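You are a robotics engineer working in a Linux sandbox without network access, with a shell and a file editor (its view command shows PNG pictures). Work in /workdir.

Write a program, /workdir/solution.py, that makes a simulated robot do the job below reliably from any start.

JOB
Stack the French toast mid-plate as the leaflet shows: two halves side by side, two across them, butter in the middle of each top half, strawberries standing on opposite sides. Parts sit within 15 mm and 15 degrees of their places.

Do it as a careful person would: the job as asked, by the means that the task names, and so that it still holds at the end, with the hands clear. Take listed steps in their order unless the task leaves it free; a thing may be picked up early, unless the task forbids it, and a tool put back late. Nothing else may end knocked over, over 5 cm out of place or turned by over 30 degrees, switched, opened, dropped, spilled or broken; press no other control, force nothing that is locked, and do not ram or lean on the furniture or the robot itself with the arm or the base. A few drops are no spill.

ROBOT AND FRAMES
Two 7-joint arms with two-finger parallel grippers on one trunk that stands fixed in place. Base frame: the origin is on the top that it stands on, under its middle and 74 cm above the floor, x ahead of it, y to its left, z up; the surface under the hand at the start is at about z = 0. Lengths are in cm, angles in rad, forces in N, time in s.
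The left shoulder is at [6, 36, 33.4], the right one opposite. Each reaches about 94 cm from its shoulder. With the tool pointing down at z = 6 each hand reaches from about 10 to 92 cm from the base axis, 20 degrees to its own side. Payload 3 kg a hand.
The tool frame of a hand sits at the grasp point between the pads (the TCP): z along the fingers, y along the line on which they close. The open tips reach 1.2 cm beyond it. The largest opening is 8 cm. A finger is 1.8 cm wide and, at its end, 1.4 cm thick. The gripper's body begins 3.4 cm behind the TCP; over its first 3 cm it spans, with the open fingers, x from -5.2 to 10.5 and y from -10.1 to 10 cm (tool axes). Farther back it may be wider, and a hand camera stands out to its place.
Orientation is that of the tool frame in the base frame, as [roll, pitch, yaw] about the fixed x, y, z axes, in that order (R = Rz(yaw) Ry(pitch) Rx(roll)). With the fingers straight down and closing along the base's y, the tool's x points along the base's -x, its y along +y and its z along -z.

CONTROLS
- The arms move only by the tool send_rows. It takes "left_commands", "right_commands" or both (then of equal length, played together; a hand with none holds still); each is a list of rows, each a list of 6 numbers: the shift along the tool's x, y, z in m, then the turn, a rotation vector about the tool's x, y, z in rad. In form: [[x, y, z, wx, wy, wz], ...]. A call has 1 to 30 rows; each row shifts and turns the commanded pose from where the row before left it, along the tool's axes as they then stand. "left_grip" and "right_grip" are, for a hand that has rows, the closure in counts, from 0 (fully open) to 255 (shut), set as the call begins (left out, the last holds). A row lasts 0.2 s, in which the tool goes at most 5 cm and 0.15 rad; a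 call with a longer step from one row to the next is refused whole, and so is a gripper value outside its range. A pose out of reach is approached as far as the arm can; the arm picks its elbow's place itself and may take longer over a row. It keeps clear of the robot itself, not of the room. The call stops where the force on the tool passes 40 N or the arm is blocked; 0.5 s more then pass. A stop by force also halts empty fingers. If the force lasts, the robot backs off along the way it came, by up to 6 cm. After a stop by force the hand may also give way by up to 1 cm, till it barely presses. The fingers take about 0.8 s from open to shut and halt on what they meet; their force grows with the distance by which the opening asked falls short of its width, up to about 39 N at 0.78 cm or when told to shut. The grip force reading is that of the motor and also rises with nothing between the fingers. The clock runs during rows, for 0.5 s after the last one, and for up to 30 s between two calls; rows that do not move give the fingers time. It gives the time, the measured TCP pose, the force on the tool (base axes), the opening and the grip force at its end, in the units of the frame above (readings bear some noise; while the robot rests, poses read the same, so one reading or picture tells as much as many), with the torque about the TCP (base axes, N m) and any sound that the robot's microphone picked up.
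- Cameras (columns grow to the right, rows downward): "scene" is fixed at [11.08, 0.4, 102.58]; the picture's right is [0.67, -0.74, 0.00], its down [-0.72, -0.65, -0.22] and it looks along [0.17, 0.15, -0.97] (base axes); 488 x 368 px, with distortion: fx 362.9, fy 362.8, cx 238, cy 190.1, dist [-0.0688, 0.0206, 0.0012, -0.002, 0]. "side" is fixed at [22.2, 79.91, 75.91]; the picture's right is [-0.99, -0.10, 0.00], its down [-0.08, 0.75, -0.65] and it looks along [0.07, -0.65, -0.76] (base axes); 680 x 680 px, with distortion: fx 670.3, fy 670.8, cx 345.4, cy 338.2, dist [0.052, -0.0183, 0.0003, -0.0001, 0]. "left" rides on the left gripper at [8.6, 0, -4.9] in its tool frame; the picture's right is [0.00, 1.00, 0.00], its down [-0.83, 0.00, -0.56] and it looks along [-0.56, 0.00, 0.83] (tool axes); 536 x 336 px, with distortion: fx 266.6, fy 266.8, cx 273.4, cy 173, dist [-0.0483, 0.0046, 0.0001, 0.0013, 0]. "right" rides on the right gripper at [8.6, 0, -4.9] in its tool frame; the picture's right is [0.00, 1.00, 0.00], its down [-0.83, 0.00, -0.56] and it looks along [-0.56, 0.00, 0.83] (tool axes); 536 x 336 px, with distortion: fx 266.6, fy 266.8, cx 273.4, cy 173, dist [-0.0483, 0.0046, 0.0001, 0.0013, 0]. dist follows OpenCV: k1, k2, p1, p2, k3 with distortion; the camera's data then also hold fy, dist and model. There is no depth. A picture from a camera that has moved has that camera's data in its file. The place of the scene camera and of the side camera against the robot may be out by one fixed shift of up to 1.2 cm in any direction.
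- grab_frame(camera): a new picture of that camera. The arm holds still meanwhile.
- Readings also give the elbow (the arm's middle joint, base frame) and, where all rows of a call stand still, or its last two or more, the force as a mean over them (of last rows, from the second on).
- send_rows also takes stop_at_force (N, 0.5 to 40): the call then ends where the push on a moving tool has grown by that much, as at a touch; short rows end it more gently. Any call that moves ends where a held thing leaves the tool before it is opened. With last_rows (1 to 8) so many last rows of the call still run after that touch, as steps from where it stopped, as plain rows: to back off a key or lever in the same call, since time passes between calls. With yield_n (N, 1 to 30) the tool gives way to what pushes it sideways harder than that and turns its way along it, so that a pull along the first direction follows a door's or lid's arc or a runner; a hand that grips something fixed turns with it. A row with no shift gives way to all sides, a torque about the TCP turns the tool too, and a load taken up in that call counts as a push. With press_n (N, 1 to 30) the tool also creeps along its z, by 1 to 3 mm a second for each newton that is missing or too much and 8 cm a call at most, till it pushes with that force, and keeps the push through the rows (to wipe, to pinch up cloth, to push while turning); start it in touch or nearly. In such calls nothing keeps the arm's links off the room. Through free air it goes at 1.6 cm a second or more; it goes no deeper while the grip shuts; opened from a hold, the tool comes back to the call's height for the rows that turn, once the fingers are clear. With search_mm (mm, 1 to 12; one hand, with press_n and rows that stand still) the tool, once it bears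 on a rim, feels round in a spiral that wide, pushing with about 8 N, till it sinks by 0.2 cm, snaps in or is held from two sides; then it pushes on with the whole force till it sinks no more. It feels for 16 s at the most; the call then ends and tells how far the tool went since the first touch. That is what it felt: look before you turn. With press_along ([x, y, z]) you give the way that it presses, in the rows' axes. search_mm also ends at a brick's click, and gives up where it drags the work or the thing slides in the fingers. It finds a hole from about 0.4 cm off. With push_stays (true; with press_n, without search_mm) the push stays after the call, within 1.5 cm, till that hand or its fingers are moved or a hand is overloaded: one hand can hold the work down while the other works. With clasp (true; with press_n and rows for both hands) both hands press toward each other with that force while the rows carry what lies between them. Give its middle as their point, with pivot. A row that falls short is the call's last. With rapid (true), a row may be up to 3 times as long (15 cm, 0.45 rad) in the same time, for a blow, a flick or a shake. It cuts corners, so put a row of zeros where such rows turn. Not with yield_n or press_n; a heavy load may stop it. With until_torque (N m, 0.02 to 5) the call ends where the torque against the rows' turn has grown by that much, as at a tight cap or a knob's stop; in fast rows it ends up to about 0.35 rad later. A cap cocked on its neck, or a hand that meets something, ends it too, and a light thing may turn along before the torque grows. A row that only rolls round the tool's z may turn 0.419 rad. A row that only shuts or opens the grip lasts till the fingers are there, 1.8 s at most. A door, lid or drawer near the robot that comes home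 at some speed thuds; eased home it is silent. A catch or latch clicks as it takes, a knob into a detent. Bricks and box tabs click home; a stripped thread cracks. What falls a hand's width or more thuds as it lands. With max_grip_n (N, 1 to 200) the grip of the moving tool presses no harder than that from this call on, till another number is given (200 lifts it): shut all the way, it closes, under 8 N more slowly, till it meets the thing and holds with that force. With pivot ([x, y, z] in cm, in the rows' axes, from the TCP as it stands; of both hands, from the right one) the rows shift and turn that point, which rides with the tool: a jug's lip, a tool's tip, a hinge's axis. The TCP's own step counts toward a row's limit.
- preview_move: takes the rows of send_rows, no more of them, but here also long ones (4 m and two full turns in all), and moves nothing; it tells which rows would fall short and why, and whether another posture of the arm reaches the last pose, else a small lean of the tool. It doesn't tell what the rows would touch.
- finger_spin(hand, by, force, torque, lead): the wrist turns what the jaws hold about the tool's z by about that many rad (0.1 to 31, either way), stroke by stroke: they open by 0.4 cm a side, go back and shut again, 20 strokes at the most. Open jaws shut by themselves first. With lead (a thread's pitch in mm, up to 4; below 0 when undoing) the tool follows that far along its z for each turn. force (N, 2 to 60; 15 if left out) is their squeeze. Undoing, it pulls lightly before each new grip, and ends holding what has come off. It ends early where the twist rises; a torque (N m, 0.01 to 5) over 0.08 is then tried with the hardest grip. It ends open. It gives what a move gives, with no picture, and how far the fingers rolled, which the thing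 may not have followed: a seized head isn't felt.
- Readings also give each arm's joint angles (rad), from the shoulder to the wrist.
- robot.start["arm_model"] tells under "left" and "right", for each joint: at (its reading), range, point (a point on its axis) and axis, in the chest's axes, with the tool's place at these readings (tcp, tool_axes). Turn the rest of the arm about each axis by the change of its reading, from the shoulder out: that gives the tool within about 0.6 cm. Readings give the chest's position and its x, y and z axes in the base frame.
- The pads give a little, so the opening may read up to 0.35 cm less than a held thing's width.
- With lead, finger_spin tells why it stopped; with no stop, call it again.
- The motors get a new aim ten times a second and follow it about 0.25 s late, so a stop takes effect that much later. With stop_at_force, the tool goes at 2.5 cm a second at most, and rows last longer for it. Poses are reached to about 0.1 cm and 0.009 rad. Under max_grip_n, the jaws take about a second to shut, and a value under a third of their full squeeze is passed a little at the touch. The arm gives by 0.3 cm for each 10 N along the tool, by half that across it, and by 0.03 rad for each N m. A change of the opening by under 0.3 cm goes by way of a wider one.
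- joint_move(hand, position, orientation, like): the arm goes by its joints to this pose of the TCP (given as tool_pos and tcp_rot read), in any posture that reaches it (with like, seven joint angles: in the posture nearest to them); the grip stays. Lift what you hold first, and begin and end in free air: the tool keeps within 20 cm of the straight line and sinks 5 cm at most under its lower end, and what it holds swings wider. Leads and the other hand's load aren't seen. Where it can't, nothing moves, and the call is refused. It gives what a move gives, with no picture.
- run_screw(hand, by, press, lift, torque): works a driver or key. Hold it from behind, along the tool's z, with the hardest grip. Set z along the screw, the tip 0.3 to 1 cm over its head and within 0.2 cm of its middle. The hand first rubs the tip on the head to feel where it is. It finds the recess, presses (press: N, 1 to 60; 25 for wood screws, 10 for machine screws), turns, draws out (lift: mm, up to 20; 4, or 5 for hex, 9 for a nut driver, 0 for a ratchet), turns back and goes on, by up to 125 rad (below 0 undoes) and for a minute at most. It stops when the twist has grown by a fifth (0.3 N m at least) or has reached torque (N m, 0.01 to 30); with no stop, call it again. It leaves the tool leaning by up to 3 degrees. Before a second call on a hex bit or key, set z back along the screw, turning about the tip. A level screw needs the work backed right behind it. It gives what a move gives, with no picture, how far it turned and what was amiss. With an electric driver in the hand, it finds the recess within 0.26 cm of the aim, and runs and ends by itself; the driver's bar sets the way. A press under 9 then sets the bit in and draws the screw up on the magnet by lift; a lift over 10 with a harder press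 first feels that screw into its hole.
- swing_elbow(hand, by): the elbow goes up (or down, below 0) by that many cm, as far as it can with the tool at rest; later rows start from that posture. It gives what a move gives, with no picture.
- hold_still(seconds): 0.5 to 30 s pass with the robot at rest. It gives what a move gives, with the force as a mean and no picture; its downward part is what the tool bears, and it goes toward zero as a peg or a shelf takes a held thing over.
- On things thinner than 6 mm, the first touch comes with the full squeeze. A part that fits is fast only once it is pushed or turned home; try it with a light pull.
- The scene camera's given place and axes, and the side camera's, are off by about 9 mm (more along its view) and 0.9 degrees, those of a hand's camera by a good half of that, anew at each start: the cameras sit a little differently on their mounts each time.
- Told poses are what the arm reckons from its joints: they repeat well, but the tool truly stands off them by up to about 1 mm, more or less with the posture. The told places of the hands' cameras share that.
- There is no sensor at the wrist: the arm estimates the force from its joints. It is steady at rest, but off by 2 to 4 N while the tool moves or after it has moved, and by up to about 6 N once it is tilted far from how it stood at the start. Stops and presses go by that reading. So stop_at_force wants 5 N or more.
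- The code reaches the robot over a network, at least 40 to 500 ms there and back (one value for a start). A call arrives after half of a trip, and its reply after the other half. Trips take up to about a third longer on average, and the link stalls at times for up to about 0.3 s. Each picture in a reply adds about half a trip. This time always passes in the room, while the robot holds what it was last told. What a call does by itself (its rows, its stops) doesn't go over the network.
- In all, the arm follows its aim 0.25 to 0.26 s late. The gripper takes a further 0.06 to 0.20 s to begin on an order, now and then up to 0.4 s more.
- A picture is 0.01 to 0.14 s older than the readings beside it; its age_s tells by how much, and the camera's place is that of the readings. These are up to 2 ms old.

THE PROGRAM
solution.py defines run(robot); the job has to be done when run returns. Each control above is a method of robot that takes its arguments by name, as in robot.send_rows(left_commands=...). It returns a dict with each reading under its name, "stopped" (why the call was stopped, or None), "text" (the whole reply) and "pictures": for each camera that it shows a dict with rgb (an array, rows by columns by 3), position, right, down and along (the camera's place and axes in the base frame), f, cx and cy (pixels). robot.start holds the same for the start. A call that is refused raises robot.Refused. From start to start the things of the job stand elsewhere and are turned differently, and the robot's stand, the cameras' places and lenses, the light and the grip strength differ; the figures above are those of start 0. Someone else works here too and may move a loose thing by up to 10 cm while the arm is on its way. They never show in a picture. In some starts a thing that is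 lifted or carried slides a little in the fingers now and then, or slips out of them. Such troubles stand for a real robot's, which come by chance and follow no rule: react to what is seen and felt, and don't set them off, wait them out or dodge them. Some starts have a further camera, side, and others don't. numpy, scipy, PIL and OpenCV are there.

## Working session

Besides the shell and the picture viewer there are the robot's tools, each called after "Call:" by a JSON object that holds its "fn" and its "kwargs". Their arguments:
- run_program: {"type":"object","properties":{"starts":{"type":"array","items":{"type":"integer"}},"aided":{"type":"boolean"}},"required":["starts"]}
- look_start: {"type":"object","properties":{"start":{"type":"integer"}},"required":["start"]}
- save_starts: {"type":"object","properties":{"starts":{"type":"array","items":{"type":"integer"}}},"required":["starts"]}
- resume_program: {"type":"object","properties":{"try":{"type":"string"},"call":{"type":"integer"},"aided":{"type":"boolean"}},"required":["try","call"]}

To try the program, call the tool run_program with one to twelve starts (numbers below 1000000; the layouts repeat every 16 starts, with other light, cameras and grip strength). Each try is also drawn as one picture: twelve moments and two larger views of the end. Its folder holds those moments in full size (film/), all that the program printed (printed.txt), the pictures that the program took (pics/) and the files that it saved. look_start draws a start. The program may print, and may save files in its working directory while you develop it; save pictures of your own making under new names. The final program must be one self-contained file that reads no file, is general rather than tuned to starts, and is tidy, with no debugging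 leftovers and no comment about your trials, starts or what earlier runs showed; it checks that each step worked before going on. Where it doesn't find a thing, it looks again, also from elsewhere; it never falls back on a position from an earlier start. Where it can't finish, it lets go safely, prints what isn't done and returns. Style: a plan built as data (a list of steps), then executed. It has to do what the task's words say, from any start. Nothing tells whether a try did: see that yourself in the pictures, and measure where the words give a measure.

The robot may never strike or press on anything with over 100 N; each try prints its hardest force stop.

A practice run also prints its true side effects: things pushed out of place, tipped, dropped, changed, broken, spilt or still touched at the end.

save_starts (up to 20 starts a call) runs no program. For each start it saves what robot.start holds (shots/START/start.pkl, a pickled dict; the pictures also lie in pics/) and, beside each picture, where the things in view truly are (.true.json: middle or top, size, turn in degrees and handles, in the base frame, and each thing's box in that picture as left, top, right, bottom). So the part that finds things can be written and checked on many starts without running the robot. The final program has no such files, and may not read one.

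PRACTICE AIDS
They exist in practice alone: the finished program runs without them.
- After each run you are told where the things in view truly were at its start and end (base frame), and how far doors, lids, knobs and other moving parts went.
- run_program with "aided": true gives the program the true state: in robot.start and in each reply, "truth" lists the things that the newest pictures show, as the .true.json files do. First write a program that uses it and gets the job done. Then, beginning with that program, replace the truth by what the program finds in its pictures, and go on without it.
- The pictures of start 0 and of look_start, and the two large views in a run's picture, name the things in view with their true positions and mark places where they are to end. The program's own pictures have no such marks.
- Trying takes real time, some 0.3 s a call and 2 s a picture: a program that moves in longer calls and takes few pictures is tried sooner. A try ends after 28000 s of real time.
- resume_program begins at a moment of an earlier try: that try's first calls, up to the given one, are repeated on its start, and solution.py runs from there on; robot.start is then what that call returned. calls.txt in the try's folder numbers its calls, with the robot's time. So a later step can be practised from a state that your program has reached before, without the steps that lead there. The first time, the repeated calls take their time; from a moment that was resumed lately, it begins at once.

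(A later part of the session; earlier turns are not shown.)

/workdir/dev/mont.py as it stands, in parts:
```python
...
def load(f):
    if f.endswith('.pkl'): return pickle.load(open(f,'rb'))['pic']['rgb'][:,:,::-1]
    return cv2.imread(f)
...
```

```bash
cd /workdir; ls; ls src dev runs; cat src/p1_basics.py src/p2_arm.py
```

```text
dev
m1.png
m_left.png
m_right.png
m_side.png
pics
runs
shots
solution.py
src
start0
t.png
dev:
__pycache__
base.py
collect.py
geo.py
mont.py
t_ik.py

runs:
002_start13
003_start0
004_start0
005_start12
006_start12
007_start13

src:
p1_basics.py
p2_arm.py
p3_things.py
p5_motion.py
"""Stack French toast on the plate as the leaflet shows.

Lengths are in cm and poses in the robot's base frame. The hand cameras find the things, a small planner chooses
hand, grasp and path for each move, and each part is looked at again once it has been set down.
"""
from dataclasses import dataclass, field, replace

import cv2
import numpy as np
from scipy import ndimage, optimize
from scipy.spatial.transform import Rotation

HANDS = ("left", "right")
X, Y, UP = np.eye(3)


# ---------------------------------------------------------------- geometry

def unit(v):
    return v / np.maximum(np.linalg.norm(v, axis=-1, keepdims=True), 1e-9)


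def dot(a, b):
    return (a * b).sum(-1)


def apply(R, v):
    return (R @ v[..., None])[..., 0]


def inverse(R):
    return np.swapaxes(R, -1, -2)


def spin(axis, angle):
    """Rotation matrices about one unit axis by any array of angles (rad)."""
    k = np.cross(np.eye(3), axis)
    angle = np.asarray(angle, float)[..., None, None]
    return np.eye(3) + np.sin(angle) * k + (1 - np.cos(angle)) * (k @ k)


def turn(axis, degrees):
    return spin(axis, np.radians(degrees))


def from_vector(v):
    return Rotation.from_rotvec(np.array(v, float)).as_matrix()


def to_vector(R):
    return Rotation.from_matrix(R).as_rotvec()


def turn_size(R):
    return np.arccos(np.clip((np.trace(R, axis1=-2, axis2=-1) - 1) / 2, -1, 1))


def between(a, b):
    """The shortest rotation that takes direction a to direction b."""
    axis = np.cross(a, b)
    return spin(unit(axis) if np.linalg.norm(axis) > 1e-8 else X, np.arctan2(np.linalg.norm(axis), a @ b))


def tool_turn(yaw, lean=0.0):
    """Fingers down, turned by yaw and leant about the closing line (above 0 lifts the camera), in degrees."""
    return turn(UP, yaw) @ np.diag([-1.0, 1.0, -1.0]) @ turn(Y, lean)


def lattice(*axes):
    return np.stack(np.meshgrid(*axes, indexing="ij"), -1).reshape(-1, len(axes)).astype(float)


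def rings(profile, count):
    """Points of a body of revolution from its (radius, height) pairs."""
    angles = np.linspace(0, 2 * np.pi, count, endpoint=False)
    return np.array([(r * np.cos(a), r * np.sin(a), z) for r, z in profile for a in angles])


def rounded_box(size, radius):
    directions = unit(lattice([0, 1], [0, 1], [0, 1])[1:])
    corner = np.array(size) / 2 - radius + radius * directions
    return (lattice([-1, 1], [-1, 1], [-1, 1])[:, None] * corner).reshape(-1, 3)


def box_distance(points, centre, R, half):
    d = np.abs((points - centre) @ R) - half
    return np.linalg.norm(np.maximum(d, 0), axis=-1) + np.minimum(d.max(-1), 0)


def column_distance(points, centre, radius, low, high):
    out = np.hypot(points[..., 0] - centre[0], points[..., 1] - centre[1]) - radius
    over = np.maximum(points[..., 2] - high, low - points[..., 2])
    return np.hypot(np.maximum(out, 0), np.maximum(over, 0)) + np.minimum(np.maximum(out, over), 0)


def dish_distance(points, centre, profile):
    """Signed distance to the upper surface of a round dish with this (radius, height) profile."""
    rz = np.stack([np.hypot(points[..., 0] - centre[0], points[..., 1] - centre[1]), points[..., 2]], -1)
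    nearest = np.inf
    for a, b in zip(profile, profile[1:]):
        share = np.clip((rz - a) @ (b - a) / ((b - a) @ (b - a)), 0, 1)
        nearest = np.minimum(nearest, np.linalg.norm(rz - a - share[..., None] * (b - a), axis=-1))
    return np.where(rz[..., 1] < np.interp(rz[..., 0], *profile.T, right=-np.inf), -nearest, nearest)


# ---------------------------------------------------------------- the robot's shape and kinematics

CAMERA_AT = np.array([8.6, 0.0, -4.9])
CAMERA_ALONG = unit(np.array([-0.56, 0.0, 0.83]))
TIP = 1.2
FINGER_HALF_WIDTH = 0.9
WIDEST = 8.0
FINGER = np.vstack([lattice([-0.9, 0, 0.9], [0, 0.7, 1.4], [TIP]), lattice([-0.9, 0, 0.9], [0, 1.45], [0.4, -0.5]),
                    lattice([-1.0, 0, 1.0], [1.9], [-1.4]), lattice([-1.2, 0, 1.2], [2.3], [-2.4])])
HAND_BODY = np.vstack([
    lattice([-1.7, 0, 1.7], np.linspace(-9.6, 9.6, 13), [-3.4]),
    lattice([-2.3, 2.3], np.linspace(-10.1, 10.1, 11), [-4.8]),
    lattice([-2.6, 2.6], np.linspace(-10.1, 10.1, 7), [-7.5, -10.0]),
    lattice([-5.2, -4.1, -3.0], [-1.7, 0, 1.7], [-4.5]), lattice([-5.2], [-1.7, 1.7], [-6.5, -8.5]),
    *(lattice([x], [-1.3, 0, 1.3], [z]) for x, z in ((5.0, -6.3), (7.1, -5.3), (8.75, -4.2), (10.5, -6.4)))])
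LINK_RADII = np.array([5.5, 6.5, 6.0, 7.0, 5.5, 5.5, 7.5, 7.0, 7.5])
JOINT_MARGIN = np.array([0.1, 0.15, 0.15, 0.03, 0.12, 0.08, 0.12])
JOINT_COMFORT = np.array([0.5, 0.6, 0.5, 0.15, 0.5, 0.4, 0.5])
NO_WAY = 100.0


def finger_points(gap):
    """Points of both fingers in the tool frame, for any array of openings."""
    one = FINGER + np.asarray(gap, float)[..., None, None] / 2 * Y
    return np.concatenate([one, one * [1, -1, 1]], -2)


def hand_points(p, R, gap):
    fingers = finger_points(np.broadcast_to(gap, len(p)))
    local = np.concatenate([fingers, np.broadcast_to(HAND_BODY, (len(p), *HAND_BODY.shape))], 1)
    return p[:, None] + local @ inverse(R)


def angle_about(axis, u, v):
    return np.arctan2(np.cross(u, v) @ axis, dot(u, v) - (u @ axis) * (v @ axis))


def two_turns(a, b, u, v):
    """Both pairs of angles about the axes a and b that take u to v, on a new first axis; NaN where there is none."""
    ab, av, bu = a @ b, v @ a, u @ b
    along_a, along_b = (ab * bu - av) / (ab * ab - 1), (ab * av - bu) / (ab * ab - 1)
    rest = (dot(u, u) - along_a ** 2 - along_b ** 2 - 2 * along_a * along_b * ab) / (1 - ab * ab)
    across = np.sqrt(np.where(rest >= 0, rest, np.nan))
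    middle = along_a[..., None] * a + along_b[..., None] * b + np.stack([across, -across])[..., None] * np.cross(a, b)
    return angle_about(a, middle, v), angle_about(b, u, middle)


class Arm:
    """Kinematics of one arm from the robot's own model; all methods work on arrays of poses or postures."""

    def __init__(self, start, hand):
        model = start["arm_model"][hand]
        chest, axes = np.array(start["chest position"]), np.array(start["chest axes"])
        self.at = np.array(model["at"])
        self.low, self.high = np.array(model["range"]).T
        self.low[3] = max(self.low[3], 0.6)  # short of the stretched elbow
        self.points = chest + np.array(model["point"]) @ axes
        self.axes = unit(np.array(model["axis"]) @ axes)
        self.tcp = chest + np.array(model["tcp"]) @ axes
        self.tool = Rotation.from_matrix((np.array(model["tool_axes"]) @ axes).T).as_matrix()
        self.base = self.points[0, :2]

    def frames(self, q):
        """Tool position and orientation, and a point and the axis of each joint."""
        R, t = np.tile(np.eye(3), (len(q), 1, 1)), np.zeros((len(q), 3))
        points, axes = [], []
        for point, axis, angle in zip(self.points, self.axes, (q - self.at).T):
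            points.append(R @ point + t)
            axes.append(R @ axis)
            R = R @ spin(axis, angle)
            t = points[-1] - R @ point
        return R @ self.tcp + t, R @ self.tool, np.stack(points, 1), np.stack(axes, 1)

    def link_balls(self, q):
        """Centres of balls of LINK_RADII that cover the arm from the hand to the elbow."""
        p, R, points, axes = self.frames(q)
        back, elbow, wrist = -R[:, :, 2], points[:, 3], points[:, 4]
        return np.stack([p + 13 * back, p + 18 * back, p + 25 * back, wrist, wrist + 6 * axes[:, 5],
                         wrist - 6 * axes[:, 5], 0.7 * wrist + 0.3 * elbow, 0.4 * wrist + 0.6 * elbow, elbow], 1)

    def strain(self, q):
        """Cost of postures: it grows near the joints' ends and with a swung elbow, and leaps beyond the ends."""
        margin = np.minimum(q - self.low, self.high - q)
        cost = (np.maximum(1 - margin / JOINT_COMFORT, 0) ** 2).sum(-1) + 0.6 * q[..., 2] ** 2 + 0.08 * q[..., 4] ** 2
        return np.nan_to_num(cost + NO_WAY * (margin < JOINT_MARGIN).any(-1), nan=np.inf)

    def postures(self, p, R):
        """The easiest posture for each tool pose and its cost, from a coarse and a fine sweep of the last joint."""
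        q, _ = self.solve(p, R, np.linspace(self.low[6] + 0.15, self.high[6] - 0.15, 30))
        return self.solve(p, R, q[:, 6:] + np.linspace(-0.12, 0.12, 9))

    def solve(self, p, R, last_joint):
        """Closed-form inverse kinematics: the easiest posture among those with the given values of the last joint."""
        a, shoulder, elbow, wrist = self.axes, self.points[0], self.points[3], self.points[4]
        last = last_joint - self.at[6]
        whole = (R @ self.tool.T)[:, None]
        six = whole @ spin(a[6], -last)
        reach = p[:, None] + whole @ (self.points[6] - self.tcp) + six @ (wrist - self.points[6]) - shoulder
        fore, upper = wrist - elbow, shoulder - elbow
        cosine = (fore @ fore + upper @ upper - dot(reach, reach)) / (2 * np.linalg.norm(fore) * np.linalg.norm(upper))
        folded = angle_about(a[3], fore, upper)
        fourth = folded - np.sign(folded) * np.arccos(np.where(np.abs(cosine) <= 1, cosine, np.nan))
        fifth, sixth = two_turns(a[4], a[5], -apply(inverse(six), reach), spin(a[3], -fourth) @ upper - fore)
        three = six @ spin(a[5], -sixth) @ spin(a[4], -fifth) @ spin(a[3], -fourth)
        first, second = two_turns(a[0], a[1], a[2], three @ a[2])
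        third = angle_about(a[2], a[1], spin(a[1], -second) @ spin(a[0], -first) @ three @ a[1])
        q = self.at + np.stack(np.broadcast_arrays(first, second, third, fourth, fifth, sixth, last), -1)
        middle = (self.low + self.high) / 2
        q = (q - middle + np.pi) % (2 * np.pi) - np.pi + middle
        cost = self.strain(q) + np.maximum(12 - reach[..., 2] - shoulder[2], 0) ** 2
        q, cost = np.moveaxis(q, 2, 0).reshape(len(p), -1, 7), np.moveaxis(cost, 2, 0).reshape(len(p), -1)
        best = np.arange(len(p)), cost.argmin(1)
        return np.nan_to_num(q[best]), cost[best]

    def follow(self, q, ps, Rs):
        """Postures along a row of close tool poses, moving the joints as little as will do; None where one ends."""
        q, postures = np.array([q], float), []
        for p, R in zip(ps, Rs):
            for _ in range(2):
                at, facing, points, axes = (item[0] for item in self.frames(q))
                error = np.concatenate([(p - at) / 30, to_vector(R @ facing.T)])
                jacobian = np.hstack([np.cross(axes, at - points) / 30, axes]).T
                q = q + jacobian.T @ np.linalg.solve(jacobian @ jacobian.T + 1e-4 * np.eye(6), error)
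            if np.linalg.norm(error) > 0.03 or self.strain(q)[0] >= NO_WAY:
                return None
            postures.append(q[0])
        return np.array(postures)


def densify(poses, step=2.5, angle=0.12):
    """Poses along straight lines through the given ones, no further apart than step and angle; without the first."""
    ps, Rs = [], []
    for (p, R), (p_next, R_next) in zip(poses, poses[1:]):
        swing = to_vector(R.T @ R_next)
        count = int(np.ceil(max(np.linalg.norm(p_next - p) / step, np.linalg.norm(swing) / angle, 1e-3)))
        share = np.arange(1, count + 1)[:, None] / count
        ps.append(p + share * (p_next - p))
        Rs.append(R @ from_vector(share * swing))
    return np.concatenate(ps), np.concatenate(Rs)
```

```bash
cd /workdir; cat src/p3_things.py src/p5_motion.py; cat dev/collect.py dev/geo.py dev/mont.py
```

```text
# ---------------------------------------------------------------- the things and the room they take

PLATE_RADIUS, PLATE_RIM, PLATE_FLOOR = 12.8, 2.1, 0.5
PLATE_PROFILE = np.array([(0, PLATE_FLOOR), (9.8, PLATE_FLOOR), (11.6, PLATE_RIM), (12.9, PLATE_RIM), (12.91, 0)])
PAN_RADIUS, PAN_RIM = 15.2, 4.6
PAN_PROFILE = np.array([(0, 0.5), (11.6, 0.5), (14.3, PAN_RIM + 0.4), (15.7, PAN_RIM + 0.4), (15.71, 0)])
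BOARD_SIZE = np.array([14.0, 18.0, 1.2])
BERRY_PROFILE = [(1.1, -1.8), (1.5, -1.35), (1.6, -0.7), (1.45, 0.1), (1.05, 1.1), (0.4, 1.8)]
WORK_DEPTH = 52.0


@dataclass(frozen=True, eq=False)
class Kind:
    name: str
    count: int
    size: np.ndarray
    shape: np.ndarray   # points whose hull is the part
    waist: np.ndarray   # where to hold it
    symmetry: float     # degrees about its upright axis after which it looks the same
    settles: float      # degrees of tilt from which it comes to rest the right way up


TOAST = Kind("toast half", 4, np.array([9.9, 4.9, 2.2]), rounded_box([9.9, 4.9, 2.2], 0.45), np.zeros(3), 180, 45)
BUTTER = Kind("butter", 2, np.array([2.6, 2.6, 1.6]), rounded_box([2.6, 2.6, 1.6], 0.15), np.zeros(3), 90, 40)
BERRY = Kind("strawberry", 2, np.array([3.2, 3.2, 3.6]), rings(BERRY_PROFILE, 20), -0.65 * UP, 15, 24)


@dataclass(eq=False)
class Part:
    kind: Kind
    p: np.ndarray
    R: np.ndarray
    doubt: float = 0.0  # how ill it matches the pictures

    @property
    def tilt(self):
        return np.degrees(np.arccos(np.clip(self.R[2, 2], -1, 1)))

    @property
    def yaw(self):
        return np.degrees(np.arctan2(self.R[1, 0], self.R[0, 0]))

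    def points(self):
        return self.p + self.kind.shape @ self.R.T

    def distance(self, points):
        if self.kind is not BERRY:
            return box_distance(points, self.p, self.R, self.kind.size / 2)
        ends = [np.linalg.norm(points - self.p - z * self.R[:, 2], axis=-1) - r for z, r in ((-0.55, 1.7), (0.7, 1.2))]
        return np.minimum(*ends)


@dataclass
class Scene:
    """What is known of the table."""
    bases: list
    plate: np.ndarray = None
    pan: np.ndarray = None
    board: tuple = None
    parts: list = field(default_factory=list)
    bare: np.ndarray = None  # points of the table with nothing on them, each with the room around it

    def floor(self, p):
        """Height of the table, dish or board under a point."""
        for centre, profile in ((self.plate, PLATE_PROFILE), (self.pan, PAN_PROFILE)):
            if centre is not None and np.linalg.norm(p[:2] - centre) < profile[-1, 0]:
                return np.interp(np.linalg.norm(p[:2] - centre), *profile.T)
        if self.board and box_distance(np.append(p[:2], 0.5), *self.board, BOARD_SIZE / 2) < 0:
            return BOARD_SIZE[2]
        return 0.0

    def clearances(self, points, without=None):
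        """Signed distances of points to the things around, one row for each."""
        x, z = points[..., 0], points[..., 2]
        body = [box_distance(points, np.array([-1.0, 0, 5]), np.eye(3), np.array([7.0, 3, 5])),
                column_distance(points, (0, 0), 5.0, -1, 6), column_distance(points, (-1, 0), 3.0, -1, 150)]
        for base in self.bases:
            body += [column_distance(points, base, 6.3, -1, 40), column_distance(points, base, 12.0, 26, 41),
                     column_distance(points, base - [2.5, 0], 10.0, -1, 2.5)]
        rows = [z, np.min(body, 0) - 1.0, 0.85 * (WORK_DEPTH + 0.5 * np.minimum(z, 26) - x)]
        rows += [dish_distance(points, centre, profile)
                 for centre, profile in ((self.plate, PLATE_PROFILE), (self.pan, PAN_PROFILE)) if centre is not None]
        if self.board:
            rows.append(box_distance(points, *self.board, BOARD_SIZE / 2 + [0.15, 0.15, 0]))
        return np.array(rows + [part.distance(points) for part in self.parts if part is not without])

    def hand_clearances(self, p, R, gap, without=None):
        return self.clearances(hand_points(p, R, gap), without).min(-1)

    def link_clearance(self, arm, q):
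        """Least room between the arm's links and the things, for each posture; the robot itself minds its body."""
        rows = self.clearances(arm.link_balls(q)) - LINK_RADII
        rows[1] += 3.0
        return rows.min((0, 2))


# ---------------------------------------------------------------- moving

class Trouble(Exception):
    """A move did not go as planned."""


class Hands:
    """The robot's controls, in terms of tool poses (position, rotation matrix)."""

    def __init__(self, robot):
        self.robot = robot
        self.reading = robot.start
        self.arms = {hand: Arm(robot.start, hand) for hand in HANDS}
        self.aim = {hand: self.pose(hand) for hand in HANDS}
        self.mount = {hand: np.zeros(6) for hand in HANDS}

    def pose(self, hand):
        turned = Rotation.from_euler("xyz", self.reading[f"{hand}_tcp_rot"]).as_matrix()
        return np.array(self.reading[f"{hand}_tool_pos"]), turned

    def joints(self, hand):
        return np.array(self.reading[f"{hand}_joint angles"])

    def gap(self, hand):
        return self.reading[f"{hand}_finger_gap"]

    def squeeze(self, hand):
        return self.reading[f"{hand}_grip_force"]

    def rows(self, hand, poses, step, angle):
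        start = self.aim[hand]
        ps, Rs = densify([start, *poses], step, angle)
        before_p, before_R = np.vstack([start[0], ps[:-1]]), np.concatenate([start[1][None], Rs[:-1]])
        return np.hstack([apply(inverse(before_R), ps - before_p) / 100, to_vector(inverse(before_R) @ Rs)]).tolist()

    def reaches(self, hand, poses):
        """Whether the robot expects to get through these poses from where the hand is."""
        for step, angle in ((4, 0.25), (8, 0.5), (20, 1.0), (400, 4.0)):
            rows = self.rows(hand, poses, step, angle)
            if len(rows) <= 30:
                break
        try:
            return "fall short" not in self.robot.preview_move(**{f"{hand}_commands": rows})["text"]
        except self.robot.Refused:
            return False

    def arrive(self, hand, goal):
        p, R = self.pose(hand)
        there = np.linalg.norm(p - goal[0]) < 0.45 and turn_size(R.T @ goal[1]) < 0.04
        self.aim[hand] = goal if there and not self.reading["stopped"] else (p, R)
        if self.reading["stopped"] or not there:
            raise Trouble(self.reading["stopped"] or f"the {hand} hand fell short")

    def move(self, hand, poses, step=3.5, angle=0.13, gap=None, **options):
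        rows = self.rows(hand, poses, step, angle)
        if gap is not None:
            options[f"{hand}_grip"] = closure(gap)
        for first in range(0, len(rows), 30):
            self.reading = self.robot.send_rows(**{f"{hand}_commands": rows[first:first + 30]}, **options)
            if self.reading["stopped"]:
                break
        self.arrive(hand, poses[-1])

    def swing(self, hand, pose, posture):
        """Goes by the joints, to end in this posture."""
        try:
            self.reading = self.robot.joint_move(hand=hand, position=pose[0].tolist(), like=posture.tolist(),
                                                 orientation=Rotation.from_matrix(pose[1]).as_euler("xyz").tolist())
        except self.robot.Refused as refusal:
            raise Trouble(str(refusal)) from None
        self.arrive(hand, pose)

    def grip(self, hand, gap):
        for _ in range(2):
            self.reading = self.robot.send_rows(**{f"{hand}_commands": [[0.0] * 6], f"{hand}_grip": closure(gap)})
            if not self.reading["stopped"]:
                break
            self.aim[hand] = self.pose(hand)

    def look(self, hand):
        picture = self.robot.grab_frame(camera=hand)["pictures"][hand]
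        return View(picture, self.mount[hand], self.pose(hand), self.gap(hand))


def closure(gap):
    return int(round(255 * (1 - np.clip(gap / WIDEST, 0, 1))))


import pickle,time
exec(''.join(open(f'/workdir/src/{n}.py').read() for n in ('p1_basics','p2_arm','p3_things','p5_motion')))
np.set_printoptions(precision=2,suppress=True,linewidth=200)
def run(robot):
    H=Hands(robot); sc=Scene([a.base for a in H.arms.values()]); out=[]; truth={}
    def note(r):
        for t in r['truth']: truth[(t['name'],round(t['centre'][0]),round(t['centre'][1]))]=t
    note(robot.start)
    def snap(h,tag):
        r=robot.grab_frame(camera=h); note(r); p=r['pictures'][h]
        out.append(dict(tag=tag,hand=h,pic=p,pose=H.pose(h),gap=H.gap(h)))
    def go(h,p,R,q=None):
        a=H.arms[h]
        if q is None: q,c=a.postures(p[None],R[None]); q=q[0]
        p0,R0=H.aim[h]
        try:
            ps,Rs=densify([(p0,R0),(p,R)]); qs=a.follow(H.joints(h),ps,Rs)
            if qs is not None and a.strain(qs)[-1]<a.strain(q)+.5 and sc.hand_clearances(ps,Rs,8).min()>2 and H.reaches(h,[(p,R)]):
                H.move(h,[(p,R)]); print('rows',h,H.joints(h),qs[-1]); return True
            if p0[2]<18: H.move(h,[(np.array([*(p0[:2]+unit(p0[:2]-a.base)*4),20]),R0)])
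            H.swing(h,(p,R),q); print('swing',h,H.joints(h),q); return True
        except Trouble as e:
            print('TROUBLE',e,p,q); return False
    def park(h):
        s=1 if h=='left' else -1
        go(h,np.array([32.,s*62,34]),tool_turn(s*45))
    def view(h,target,dist,yaw,lean):
        R=tool_turn(yaw,lean); return target-R@(CAMERA_AT+dist*CAMERA_ALONG),R
    def look(h,target,dist,n,tag,leans=(0,15,30)):
        L=lattice(np.arange(-180,180,20),leans); R=tool_turn(L[:,0],L[:,1]); p=target-R@(CAMERA_AT+dist*CAMERA_ALONG)
        a=H.arms[h]; q,c=a.postures(p,R); c=c+100*(sc.hand_clearances(p,R,8).min(0)<2)+100*(sc.link_clearance(a,q)<1)+L[:,1]*.01
        ray=R@CAMERA_ALONG
        for k in range(n):
            for _ in range(3):
                i=np.argmin(c)
                if c[i]>50: return
                c[i]=200
                if go(h,p[i],R[i],q[i]): snap(h,tag); break
            c+=4*np.maximum(1-np.linalg.norm(ray-ray[i],axis=1)/.75,0)
    for h in HANDS:
        p,R=H.pose(h)
        if p[0]>40: H.move(h,[(np.array([40,p[1],max(p[2],34)]),R)])
    park('right'); park('left')
    find=lambda n:[t for t in list(truth.values()) if n in t['name']]
    pl=np.array(find('plate')[0]['centre']); sc.plate=pl[:2]
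    for h,ys in (('left',(42,14)),('right',(-48,-18))):
        for y in ys: go(h,np.array([32.,y,35]),tool_turn(0,25)); snap(h,'survey')
        look(h,pl,30,3,'cal')
        if h=='left':
            ts=sorted(find('toast'),key=lambda t:t['centre'][1])
            for t in (ts[0],ts[-1]): look(h,np.array(t['centre']),22,2,('toast',t['centre']),(10,20,30))
        else:
            for t in find('butter')+find('straw'): look(h,np.array(t['centre']),20,2,(t['name'],t['centre']))
        park(h)
    pickle.dump(dict(views=out,truth=list(truth.values())),open('data.pkl','wb'))
import numpy as np,cv2,pickle
def K(p): return np.array([[p['f'],0,p['cx']],[0,p['fy'],p['cy']],[0,0,1.]])
def proj(p,X):
    X=np.asarray(X,float).reshape(-1,3); Rm=np.array([p['right'],p['down'],p['along']])
    c=(X-p['position'])@Rm.T
    return cv2.projectPoints(c,np.zeros(3),np.zeros(3),K(p),np.array(p['dist'],float))[0][:,0]
def ortho(p,o,u,v,nu,nv,res):
    a,b=np.meshgrid(np.arange(nu)*res,np.arange(nv)*res)
    X=np.array(o)+a[...,None]*np.array(u)+b[...,None]*np.array(v)
    m=proj(p,X).reshape(nv,nu,2).astype(np.float32)
    return cv2.remap(np.ascontiguousarray(p['rgb'][:,:,::-1]),m[...,0],m[...,1],cv2.INTER_CUBIC)
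import sys,cv2,pickle,numpy as np
def load(f):
    if f.endswith('.pkl'): return pickle.load(open(f,'rb'))['pic']['rgb'][:,:,::-1]
    return cv2.imread(f)
def mont(ims,cols,scale=1,out='t.png',flip=False):
    ims=[cv2.resize(np.ascontiguousarray(i[::-1,::-1] if flip else i),None,fx=scale,fy=scale,interpolation=cv2.INTER_CUBIC if scale>1 else cv2.INTER_AREA) for i in ims]
    h=max(i.shape[0] for i in ims); w=max(i.shape[1] for i in ims)
    rows=-(-len(ims)//cols); M=np.zeros((rows*h,cols*w,3),np.uint8)
    for k,i in enumerate(ims): M[k//cols*h:k//cols*h+i.shape[0],k%cols*w:k%cols*w+i.shape[1]]=i
    cv2.imwrite(out,M)
if __name__=='__main__':
    cols=int(sys.argv[1]); sc=float(sys.argv[2])
    mont([load(f) for f in sys.argv[3:]],cols,abs(sc),flip=sc<0)
```

```bash
cd /workdir; ls shots/0 shots/0/pics; python3 dev/mont.py 4 1 $(for i in $(seq 0 15); do ls shots/$i/pics/*scene.png; done); cat shots/0/pics/000_scene.true.json | head -c 3000
```

```text
shots/0:
pics
start.pkl

shots/0/pics:
000_left.json
000_left.png
000_left.true.json
000_right.json
000_right.png
000_right.true.json
000_scene.json
000_scene.png
000_scene.true.json
000_side.json
000_side.png
000_side.true.json
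{"time_s": 0.0, "things": [{"name": "breakfast plate", "centre": [29.1, 12.6, 1.1], "size": [25.6, 25.6, 2.1], "yaw": -81.0, "tilt": 0, "foot_top_z": [0.0, 2.1], "box": [201, 149, 293, 239]}, {"name": "french toast half", "centre": [36.5, 50.7, 1.6], "size": [9.9, 4.9, 2.2], "yaw": -133.0, "tilt": 0, "foot_top_z": [0.5, 2.7], "box": [159, 77, 177, 111]}, {"name": "french toast half", "centre": [34.3, 37.1, 1.6], "size": [9.9, 4.9, 2.2], "yaw": -134.0, "tilt": 0, "foot_top_z": [0.5, 2.7], "box": [187, 110, 205, 143]}, {"name": "butter piece", "centre": [29.8, -25.3, 0.8], "size": [2.6, 2.6, 1.6], "yaw": -111.0, "tilt": 0, "foot_top_z": [0.0, 1.6], "box": [347, 277, 361, 290]}, {"name": "hulled strawberry", "centre": [27.5, -7.9, 3.0], "size": [3.2, 3.2, 3.6], "yaw": 53.0, "tilt": 0, "foot_top_z": [1.2, 4.8], "box": [294, 240, 306, 253]}, {"name": "french toast half", "centre": [28.6, 42.8, 1.6], "size": [9.9, 4.9, 2.2], "yaw": -136.0, "tilt": 0, "foot_top_z": [0.5, 2.7], "box": [159, 111, 177, 145]}, {"name": "french toast half", "centre": [42.2, 45.0, 1.6], "size": [9.9, 4.9, 2.2], "yaw": -137.0, "tilt": 0, "foot_top_z": [0.5, 2.7], "box": [186, 75, 203, 109]}, {"name": "butter piece", "centre": [15.8, -9.4, 0.8], "size": [2.6, 2.6, 1.6], "yaw": -14.0, "tilt": 0, "foot_top_z": [0.0, 1.6], "box": [269, 277, 282, 291]}, {"name": "hulled strawberry", "centre": [19.6, -25.2, 1.3], "size": [3.2, 3.2, 3.6], "yaw": 117.0, "tilt": 108, "foot_top_z": [-1.0, 3.6], "box": [322, 305, 337, 319]}, {"name": "large skillet", "centre": [41.3, 49.9, 3.6], "size": [47.3, 30.4, 7.3], "yaw": -135.0, "tilt": 0, "foot_top_z": [0.0, 7.3], "box": [128, 52, 233, 156]}, {"name": "serving leaflet", "centre": [62.0, 23.0, 13.3], "size": [42.0, 19.3, 26.5], "yaw": -90.0, "tilt": 0, "foot_top_z": [0.0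, 26.5], "box": [220, -7, 368, 159]}, {"name": "orange napkin", "centre": [52.0, -8.6, 0.7], "corners": [[38.9, -2.7, 0.1], [39.3, -15.7, 1.6], [64.5, -13.5, 0.1], [65.1, -0.2, 0.1]], "top_z": 3.3, "own_corners": [[38.8, -12.5, 0.1], [64.5, -13.5, 0.1], [65.1, -0.2, 0.1], [38.9, -2.7, 0.1]], "lies_open": 0.46, "box": [311, 134, 391, 233]}]}
```

View /workdir/t.png

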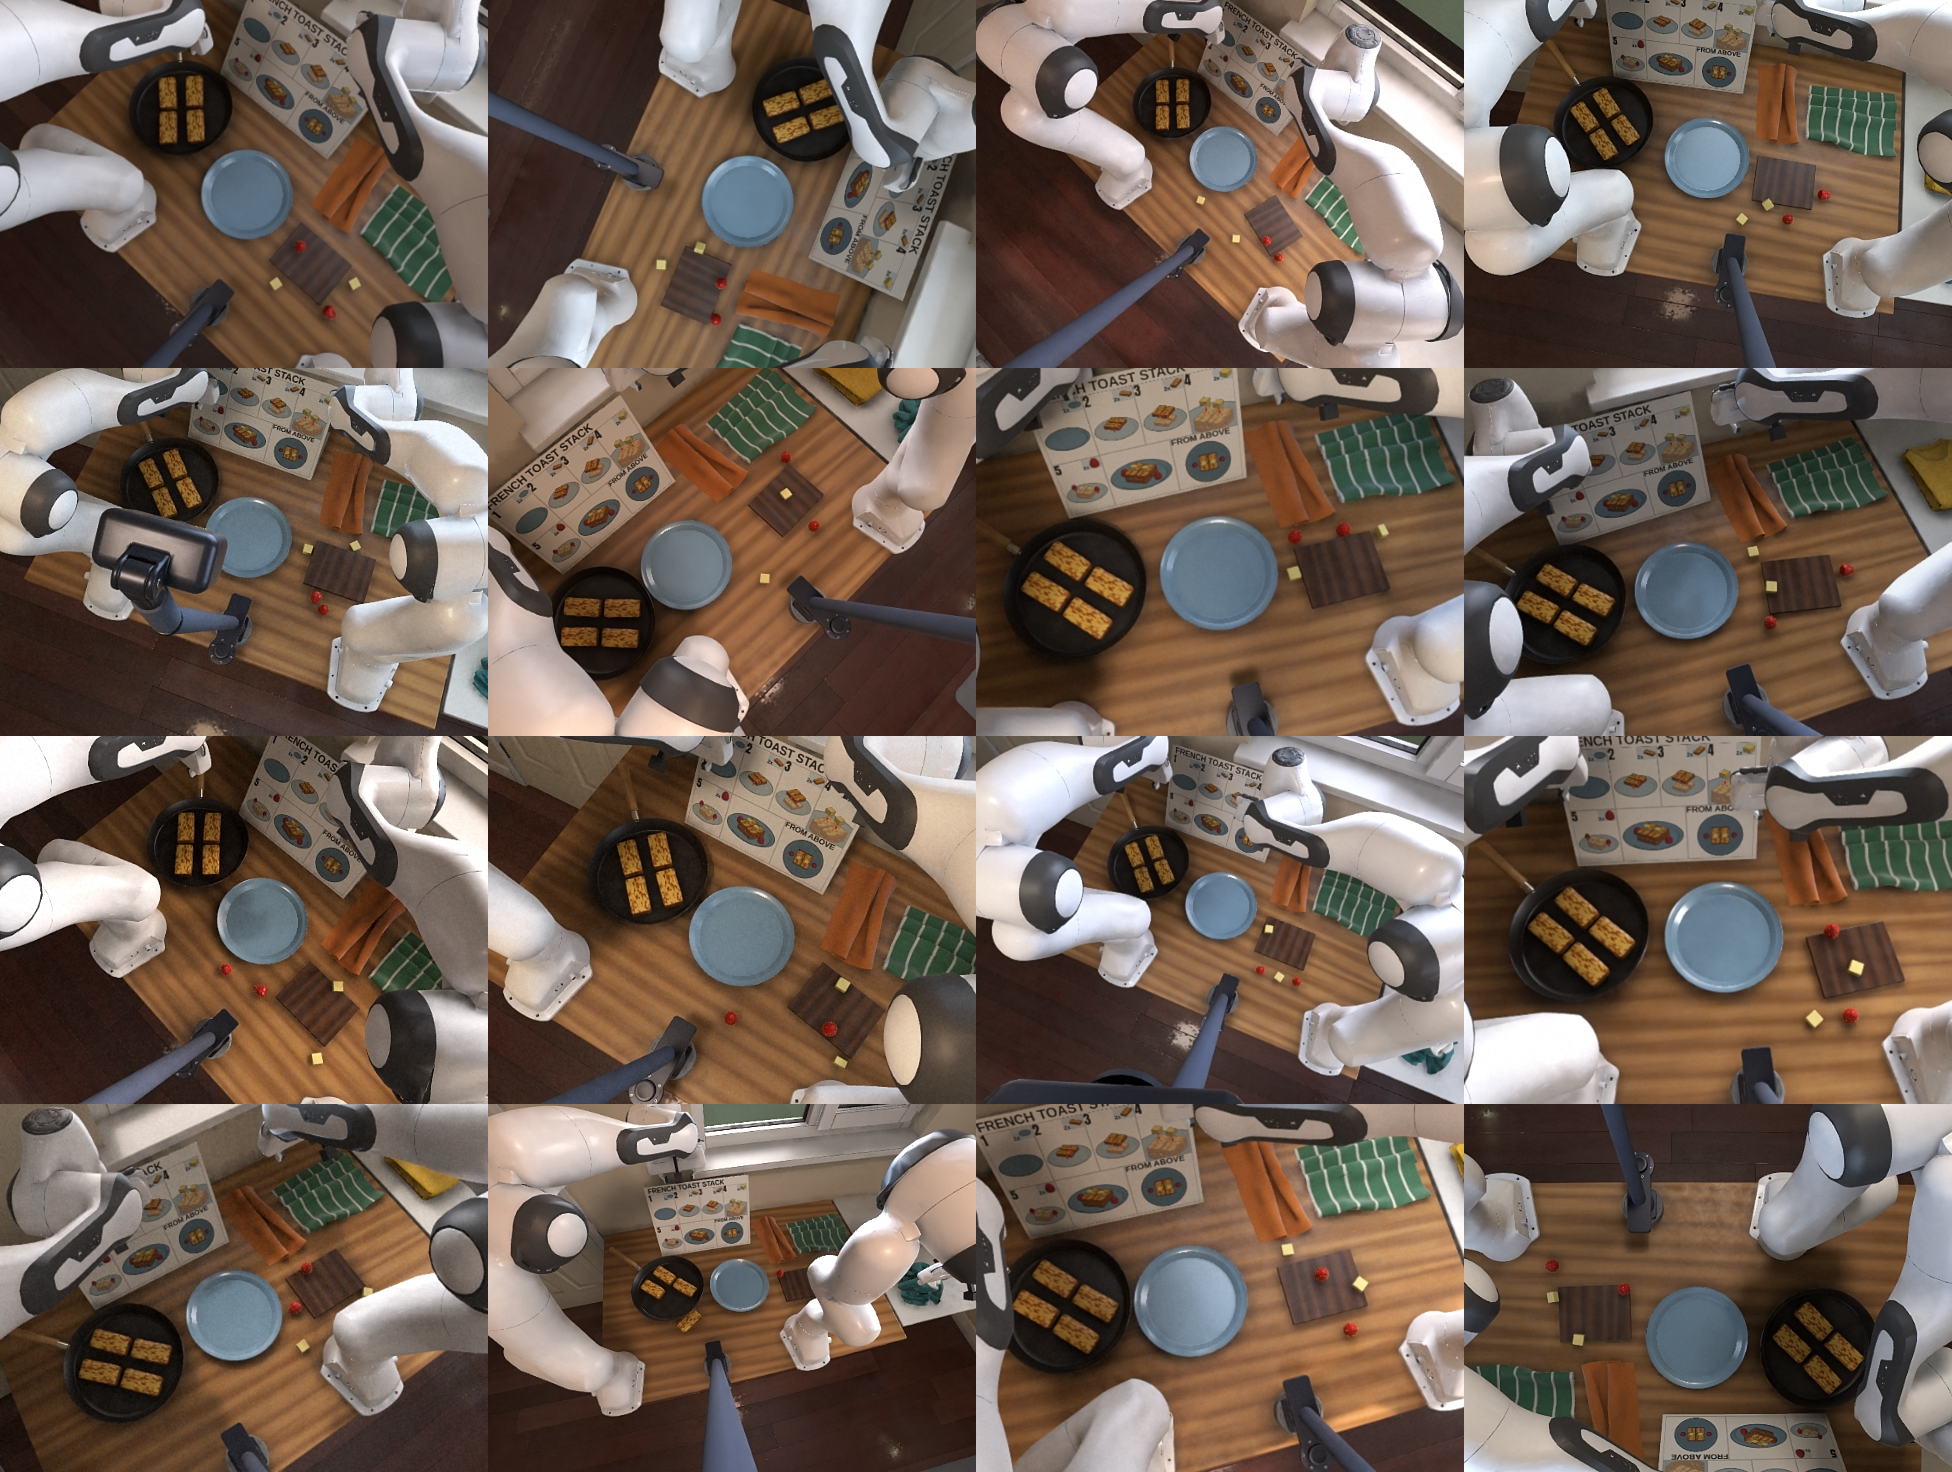

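```bash
cd /workdir; python3 -c "
import pickle,numpy as np
s=pickle.load(open('shots/0/start.pkl','rb'))
np.set_printoptions(precision=2,suppress=True,linewidth=200)
for k,v in s['arm_model']['right'].items(): print(k,np.array(v))
"; cat runs/007_start13/printed.txt | head -60
```

```text
at [ 0.57  0.37  0.07  1.53 -0.03  1.24  0.65]
range [[-2.86  2.86]
 [-1.73  1.73]
 [-2.86  2.86]
 [ 0.1   3.04]
 [-2.86  2.86]
 [-0.58  3.12]
 [-3.65  2.08]]
point [[  6.   -36.     0.  ]
 [  6.   -36.     0.  ]
 [ 15.6  -29.83  29.47]
 [ 21.73 -25.17  26.5 ]
 [ 52.96  -1.8   21.94]
 [ 52.96  -1.8   21.94]
 [ 59.99   3.52  11.24]]
axis [[ 0.    0.    1.  ]
 [-0.54  0.84  0.  ]
 [ 0.3   0.2   0.93]
 [-0.6   0.8   0.03]
 [ 0.75  0.57 -0.32]
 [-0.6   0.8  -0.  ]
 [ 0.    0.   -1.  ]]
slides [False False False False False False False]
tcp [60.    3.52  1.24]
tool_axes [[-1. -0. -0.]
 [-0.  1.  0.]
 [ 0.  0. -1.]]
rows right [-1.3  -0.64  0.47  2.6   0.29  1.15 -0.25] [-1.3  -0.64  0.47  2.59  0.3   1.15 -0.26]
rows left [-0.07 -0.71 -0.63  2.58 -0.42  1.2   0.36] [-0.09 -0.7  -0.62  2.58 -0.42  1.19  0.36]
rows left [ 0.28 -0.66 -0.38  2.56 -0.22  1.66  0.05] [ 0.29 -0.67 -0.39  2.56 -0.23  1.66  0.06]
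rows left [ 0.55 -0.42  0.01  2.42  0.23  1.52  0.51] [ 0.57 -0.42  0.    2.42  0.23  1.51  0.51]
rows left [ 0.8   0.29  0.19  2.03 -0.07  0.84 -1.76] [ 0.79  0.28  0.21  2.03 -0.08  0.83 -1.76]
rows left [ 0.97  0.03  0.16  2.38 -0.01  0.73  0.1 ] [ 1.01  0.03  0.12  2.38 -0.01  0.73  0.09]
swing left [ 0.84  0.48  0.36  1.75 -0.21  0.95 -3.25] [ 0.89  0.48  0.3   1.75 -0.17  0.94 -3.28]
rows left [ 0.56 -0.08  0.24  2.79  0.01  0.26 -3.05] [ 0.6  -0.08  0.2   2.78 -0.01  0.26 -3.03]
rows left [ 0.34 -0.06  0.47  2.65 -0.11  0.7  -0.5 ] [ 0.32 -0.06  0.48  2.64 -0.1   0.7  -0.51]
rows left [ 0.24 -0.23  0.24  2.83  0.12  0.71  0.02] [ 0.16 -0.24  0.32  2.83  0.15  0.72  0.01]
rows left [ 0.39 -0.25  0.05  2.92 -0.37  0.42 -1.67] [ 0.39 -0.25  0.06  2.92 -0.36  0.42 -1.68]
swing left [-0.77 -0.57 -0.02  2.61 -0.01  1.11  0.01] [-0.79 -0.57  0.01  2.6   0.    1.11 -0.  ]
rows right [-1.01 -0.69  0.59  2.53  0.11  1.58 -0.63] [-1.01 -0.69  0.58  2.53  0.11  1.58 -0.63]
swing right [ 0.45 -0.49  0.03  2.48  0.2   1.55  0.42] [ 0.47 -0.49  0.01  2.47  0.2   1.55  0.43]
rows right [ 0.82 -0.36 -0.37  2.78 -0.19  0.71 -2.18] [ 0.84 -0.36 -0.39  2.78 -0.21  0.71 -2.16]
rows right [ 0.56 -0.49  0.12  2.81  0.04  1.07 -0.07] [ 0.54 -0.49  0.13  2.81  0.06  1.07 -0.08]
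swing right [ 1.1  -0.27 -0.37  2.7  -0.15  0.7  -3.34] [ 1.08 -0.27 -0.35  2.7  -0.14  0.7  -3.34]
swing right [ 0.36 -0.29 -1.1   2.88  2.56 -0.47  1.56] [ 0.36 -0.3  -1.09  2.88  2.54 -0.47  1.58]
TROUBLE the right hand fell short [ 20.19 -49.3   12.98] [ 0.59 -0.32 -1.11  2.89  2.5  -0.48  0.09]
TROUBLE the right hand fell short [ 20.03 -50.18  12.98] [-2.18 -0.32  1.15  2.87 -2.49 -0.49 -1.28]
TROUBLE the right hand fell short [ 19.58 -50.96  12.98] [ 0.57 -0.32 -1.18  2.86  2.49 -0.49  0.71]
TROUBLE the right hand fell short [ 17.4  -56.92  12.21] [-1.03 -0.17 -0.04  2.87 -0.02  0.96 -0.  ]
TROUBLE the right hand fell short [ 16.23 -57.35  12.21] [-1.13 -0.18 -0.06  2.89  0.12  0.95  0.12]
TROUBLE the right hand fell short [ 18.36 -56.11  12.21] [-0.97 -0.18  0.03  2.89 -0.15  0.94 -0.13]
TROUBLE the right hand fell short [ 17.58 -52.14  12.48] [-2.37 -0.3   1.19  2.88 -2.48 -0.47 -2.5 ]
TROUBLE the right hand fell short [ 18.03 -52.92  12.48] [ 0.54 -0.3  -1.27  2.85  2.47 -0.48 -0.44]
TROUBLE the right hand fell short [ 18.19 -53.8   12.48] [ 0.59 -0.31 -1.33  2.83  2.45 -0.49 -0.1 ]
TROUBLE the right hand fell short [ 26.08 -56.83  12.71] [-0.63 -0.07 -0.08  2.74 -0.22  0.98 -0.19]
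TROUBLE the right hand fell short [ 22.07 -59.15  12.71] [-1.08 -0.12 -0.03  2.81  0.38  0.92  0.33]
TROUBLE the right hand fell short [ 26.3  -55.6   12.71] [-0.56 -0.11 -0.06  2.8  -0.38  0.93 -0.32]
TROUBLE the right hand fell short [ 22.21 -55.42  13.25] [-1.3  -0.11  0.01  2.88 -2.36 -0.3  -1.69]
TROUBLE the right hand fell short [ 22.3  -55.26  13.25] [-1.43 -0.17  0.22  2.9  -2.39 -0.24 -1.22]
TROUBLE the right hand fell short [ 22.44 -55.15  13.25] [-0.31 -0.17 -0.21  2.9   2.39 -0.24  1.24]
TROUBLE the right hand fell short [ 35.68 -33.57  14.41] [ 0.04 -0.08  0.1   2.69 -0.11  1.05 -0.13]
TROUBLE the right hand fell short [ 35.68 -36.03  14.41] [-0.16 -0.09  0.09  2.7   0.17  1.04  0.15]
TROUBLE the right hand fell short [ 35.06 -37.11  14.41] [-0.15 -0.13 -0.02  2.76  0.3   1.    0.3 ]
TROUBLE the right hand fell short [ 31.81 -34.62  14.95] [ 0.69 -0.18 -0.28  2.85  2.43 -0.35  1.43]
TROUBLE the right hand fell short [ 31.78 -34.8   14.95] [ 0.86 -0.26 -0.53  2.88  2.4  -0.32  1.02]
swing right [-0.62 -0.2   0.32  2.86 -2.42 -0.34 -1.33] [-0.62 -0.2   0.32  2.86 -2.43 -0.34 -1.31]
swing right [-0.76 -0.57 -0.03  2.6  -0.02  1.11  0.02] [-0.79 -0.57  0.01  2.6   0.    1.11 -0.  ]
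```

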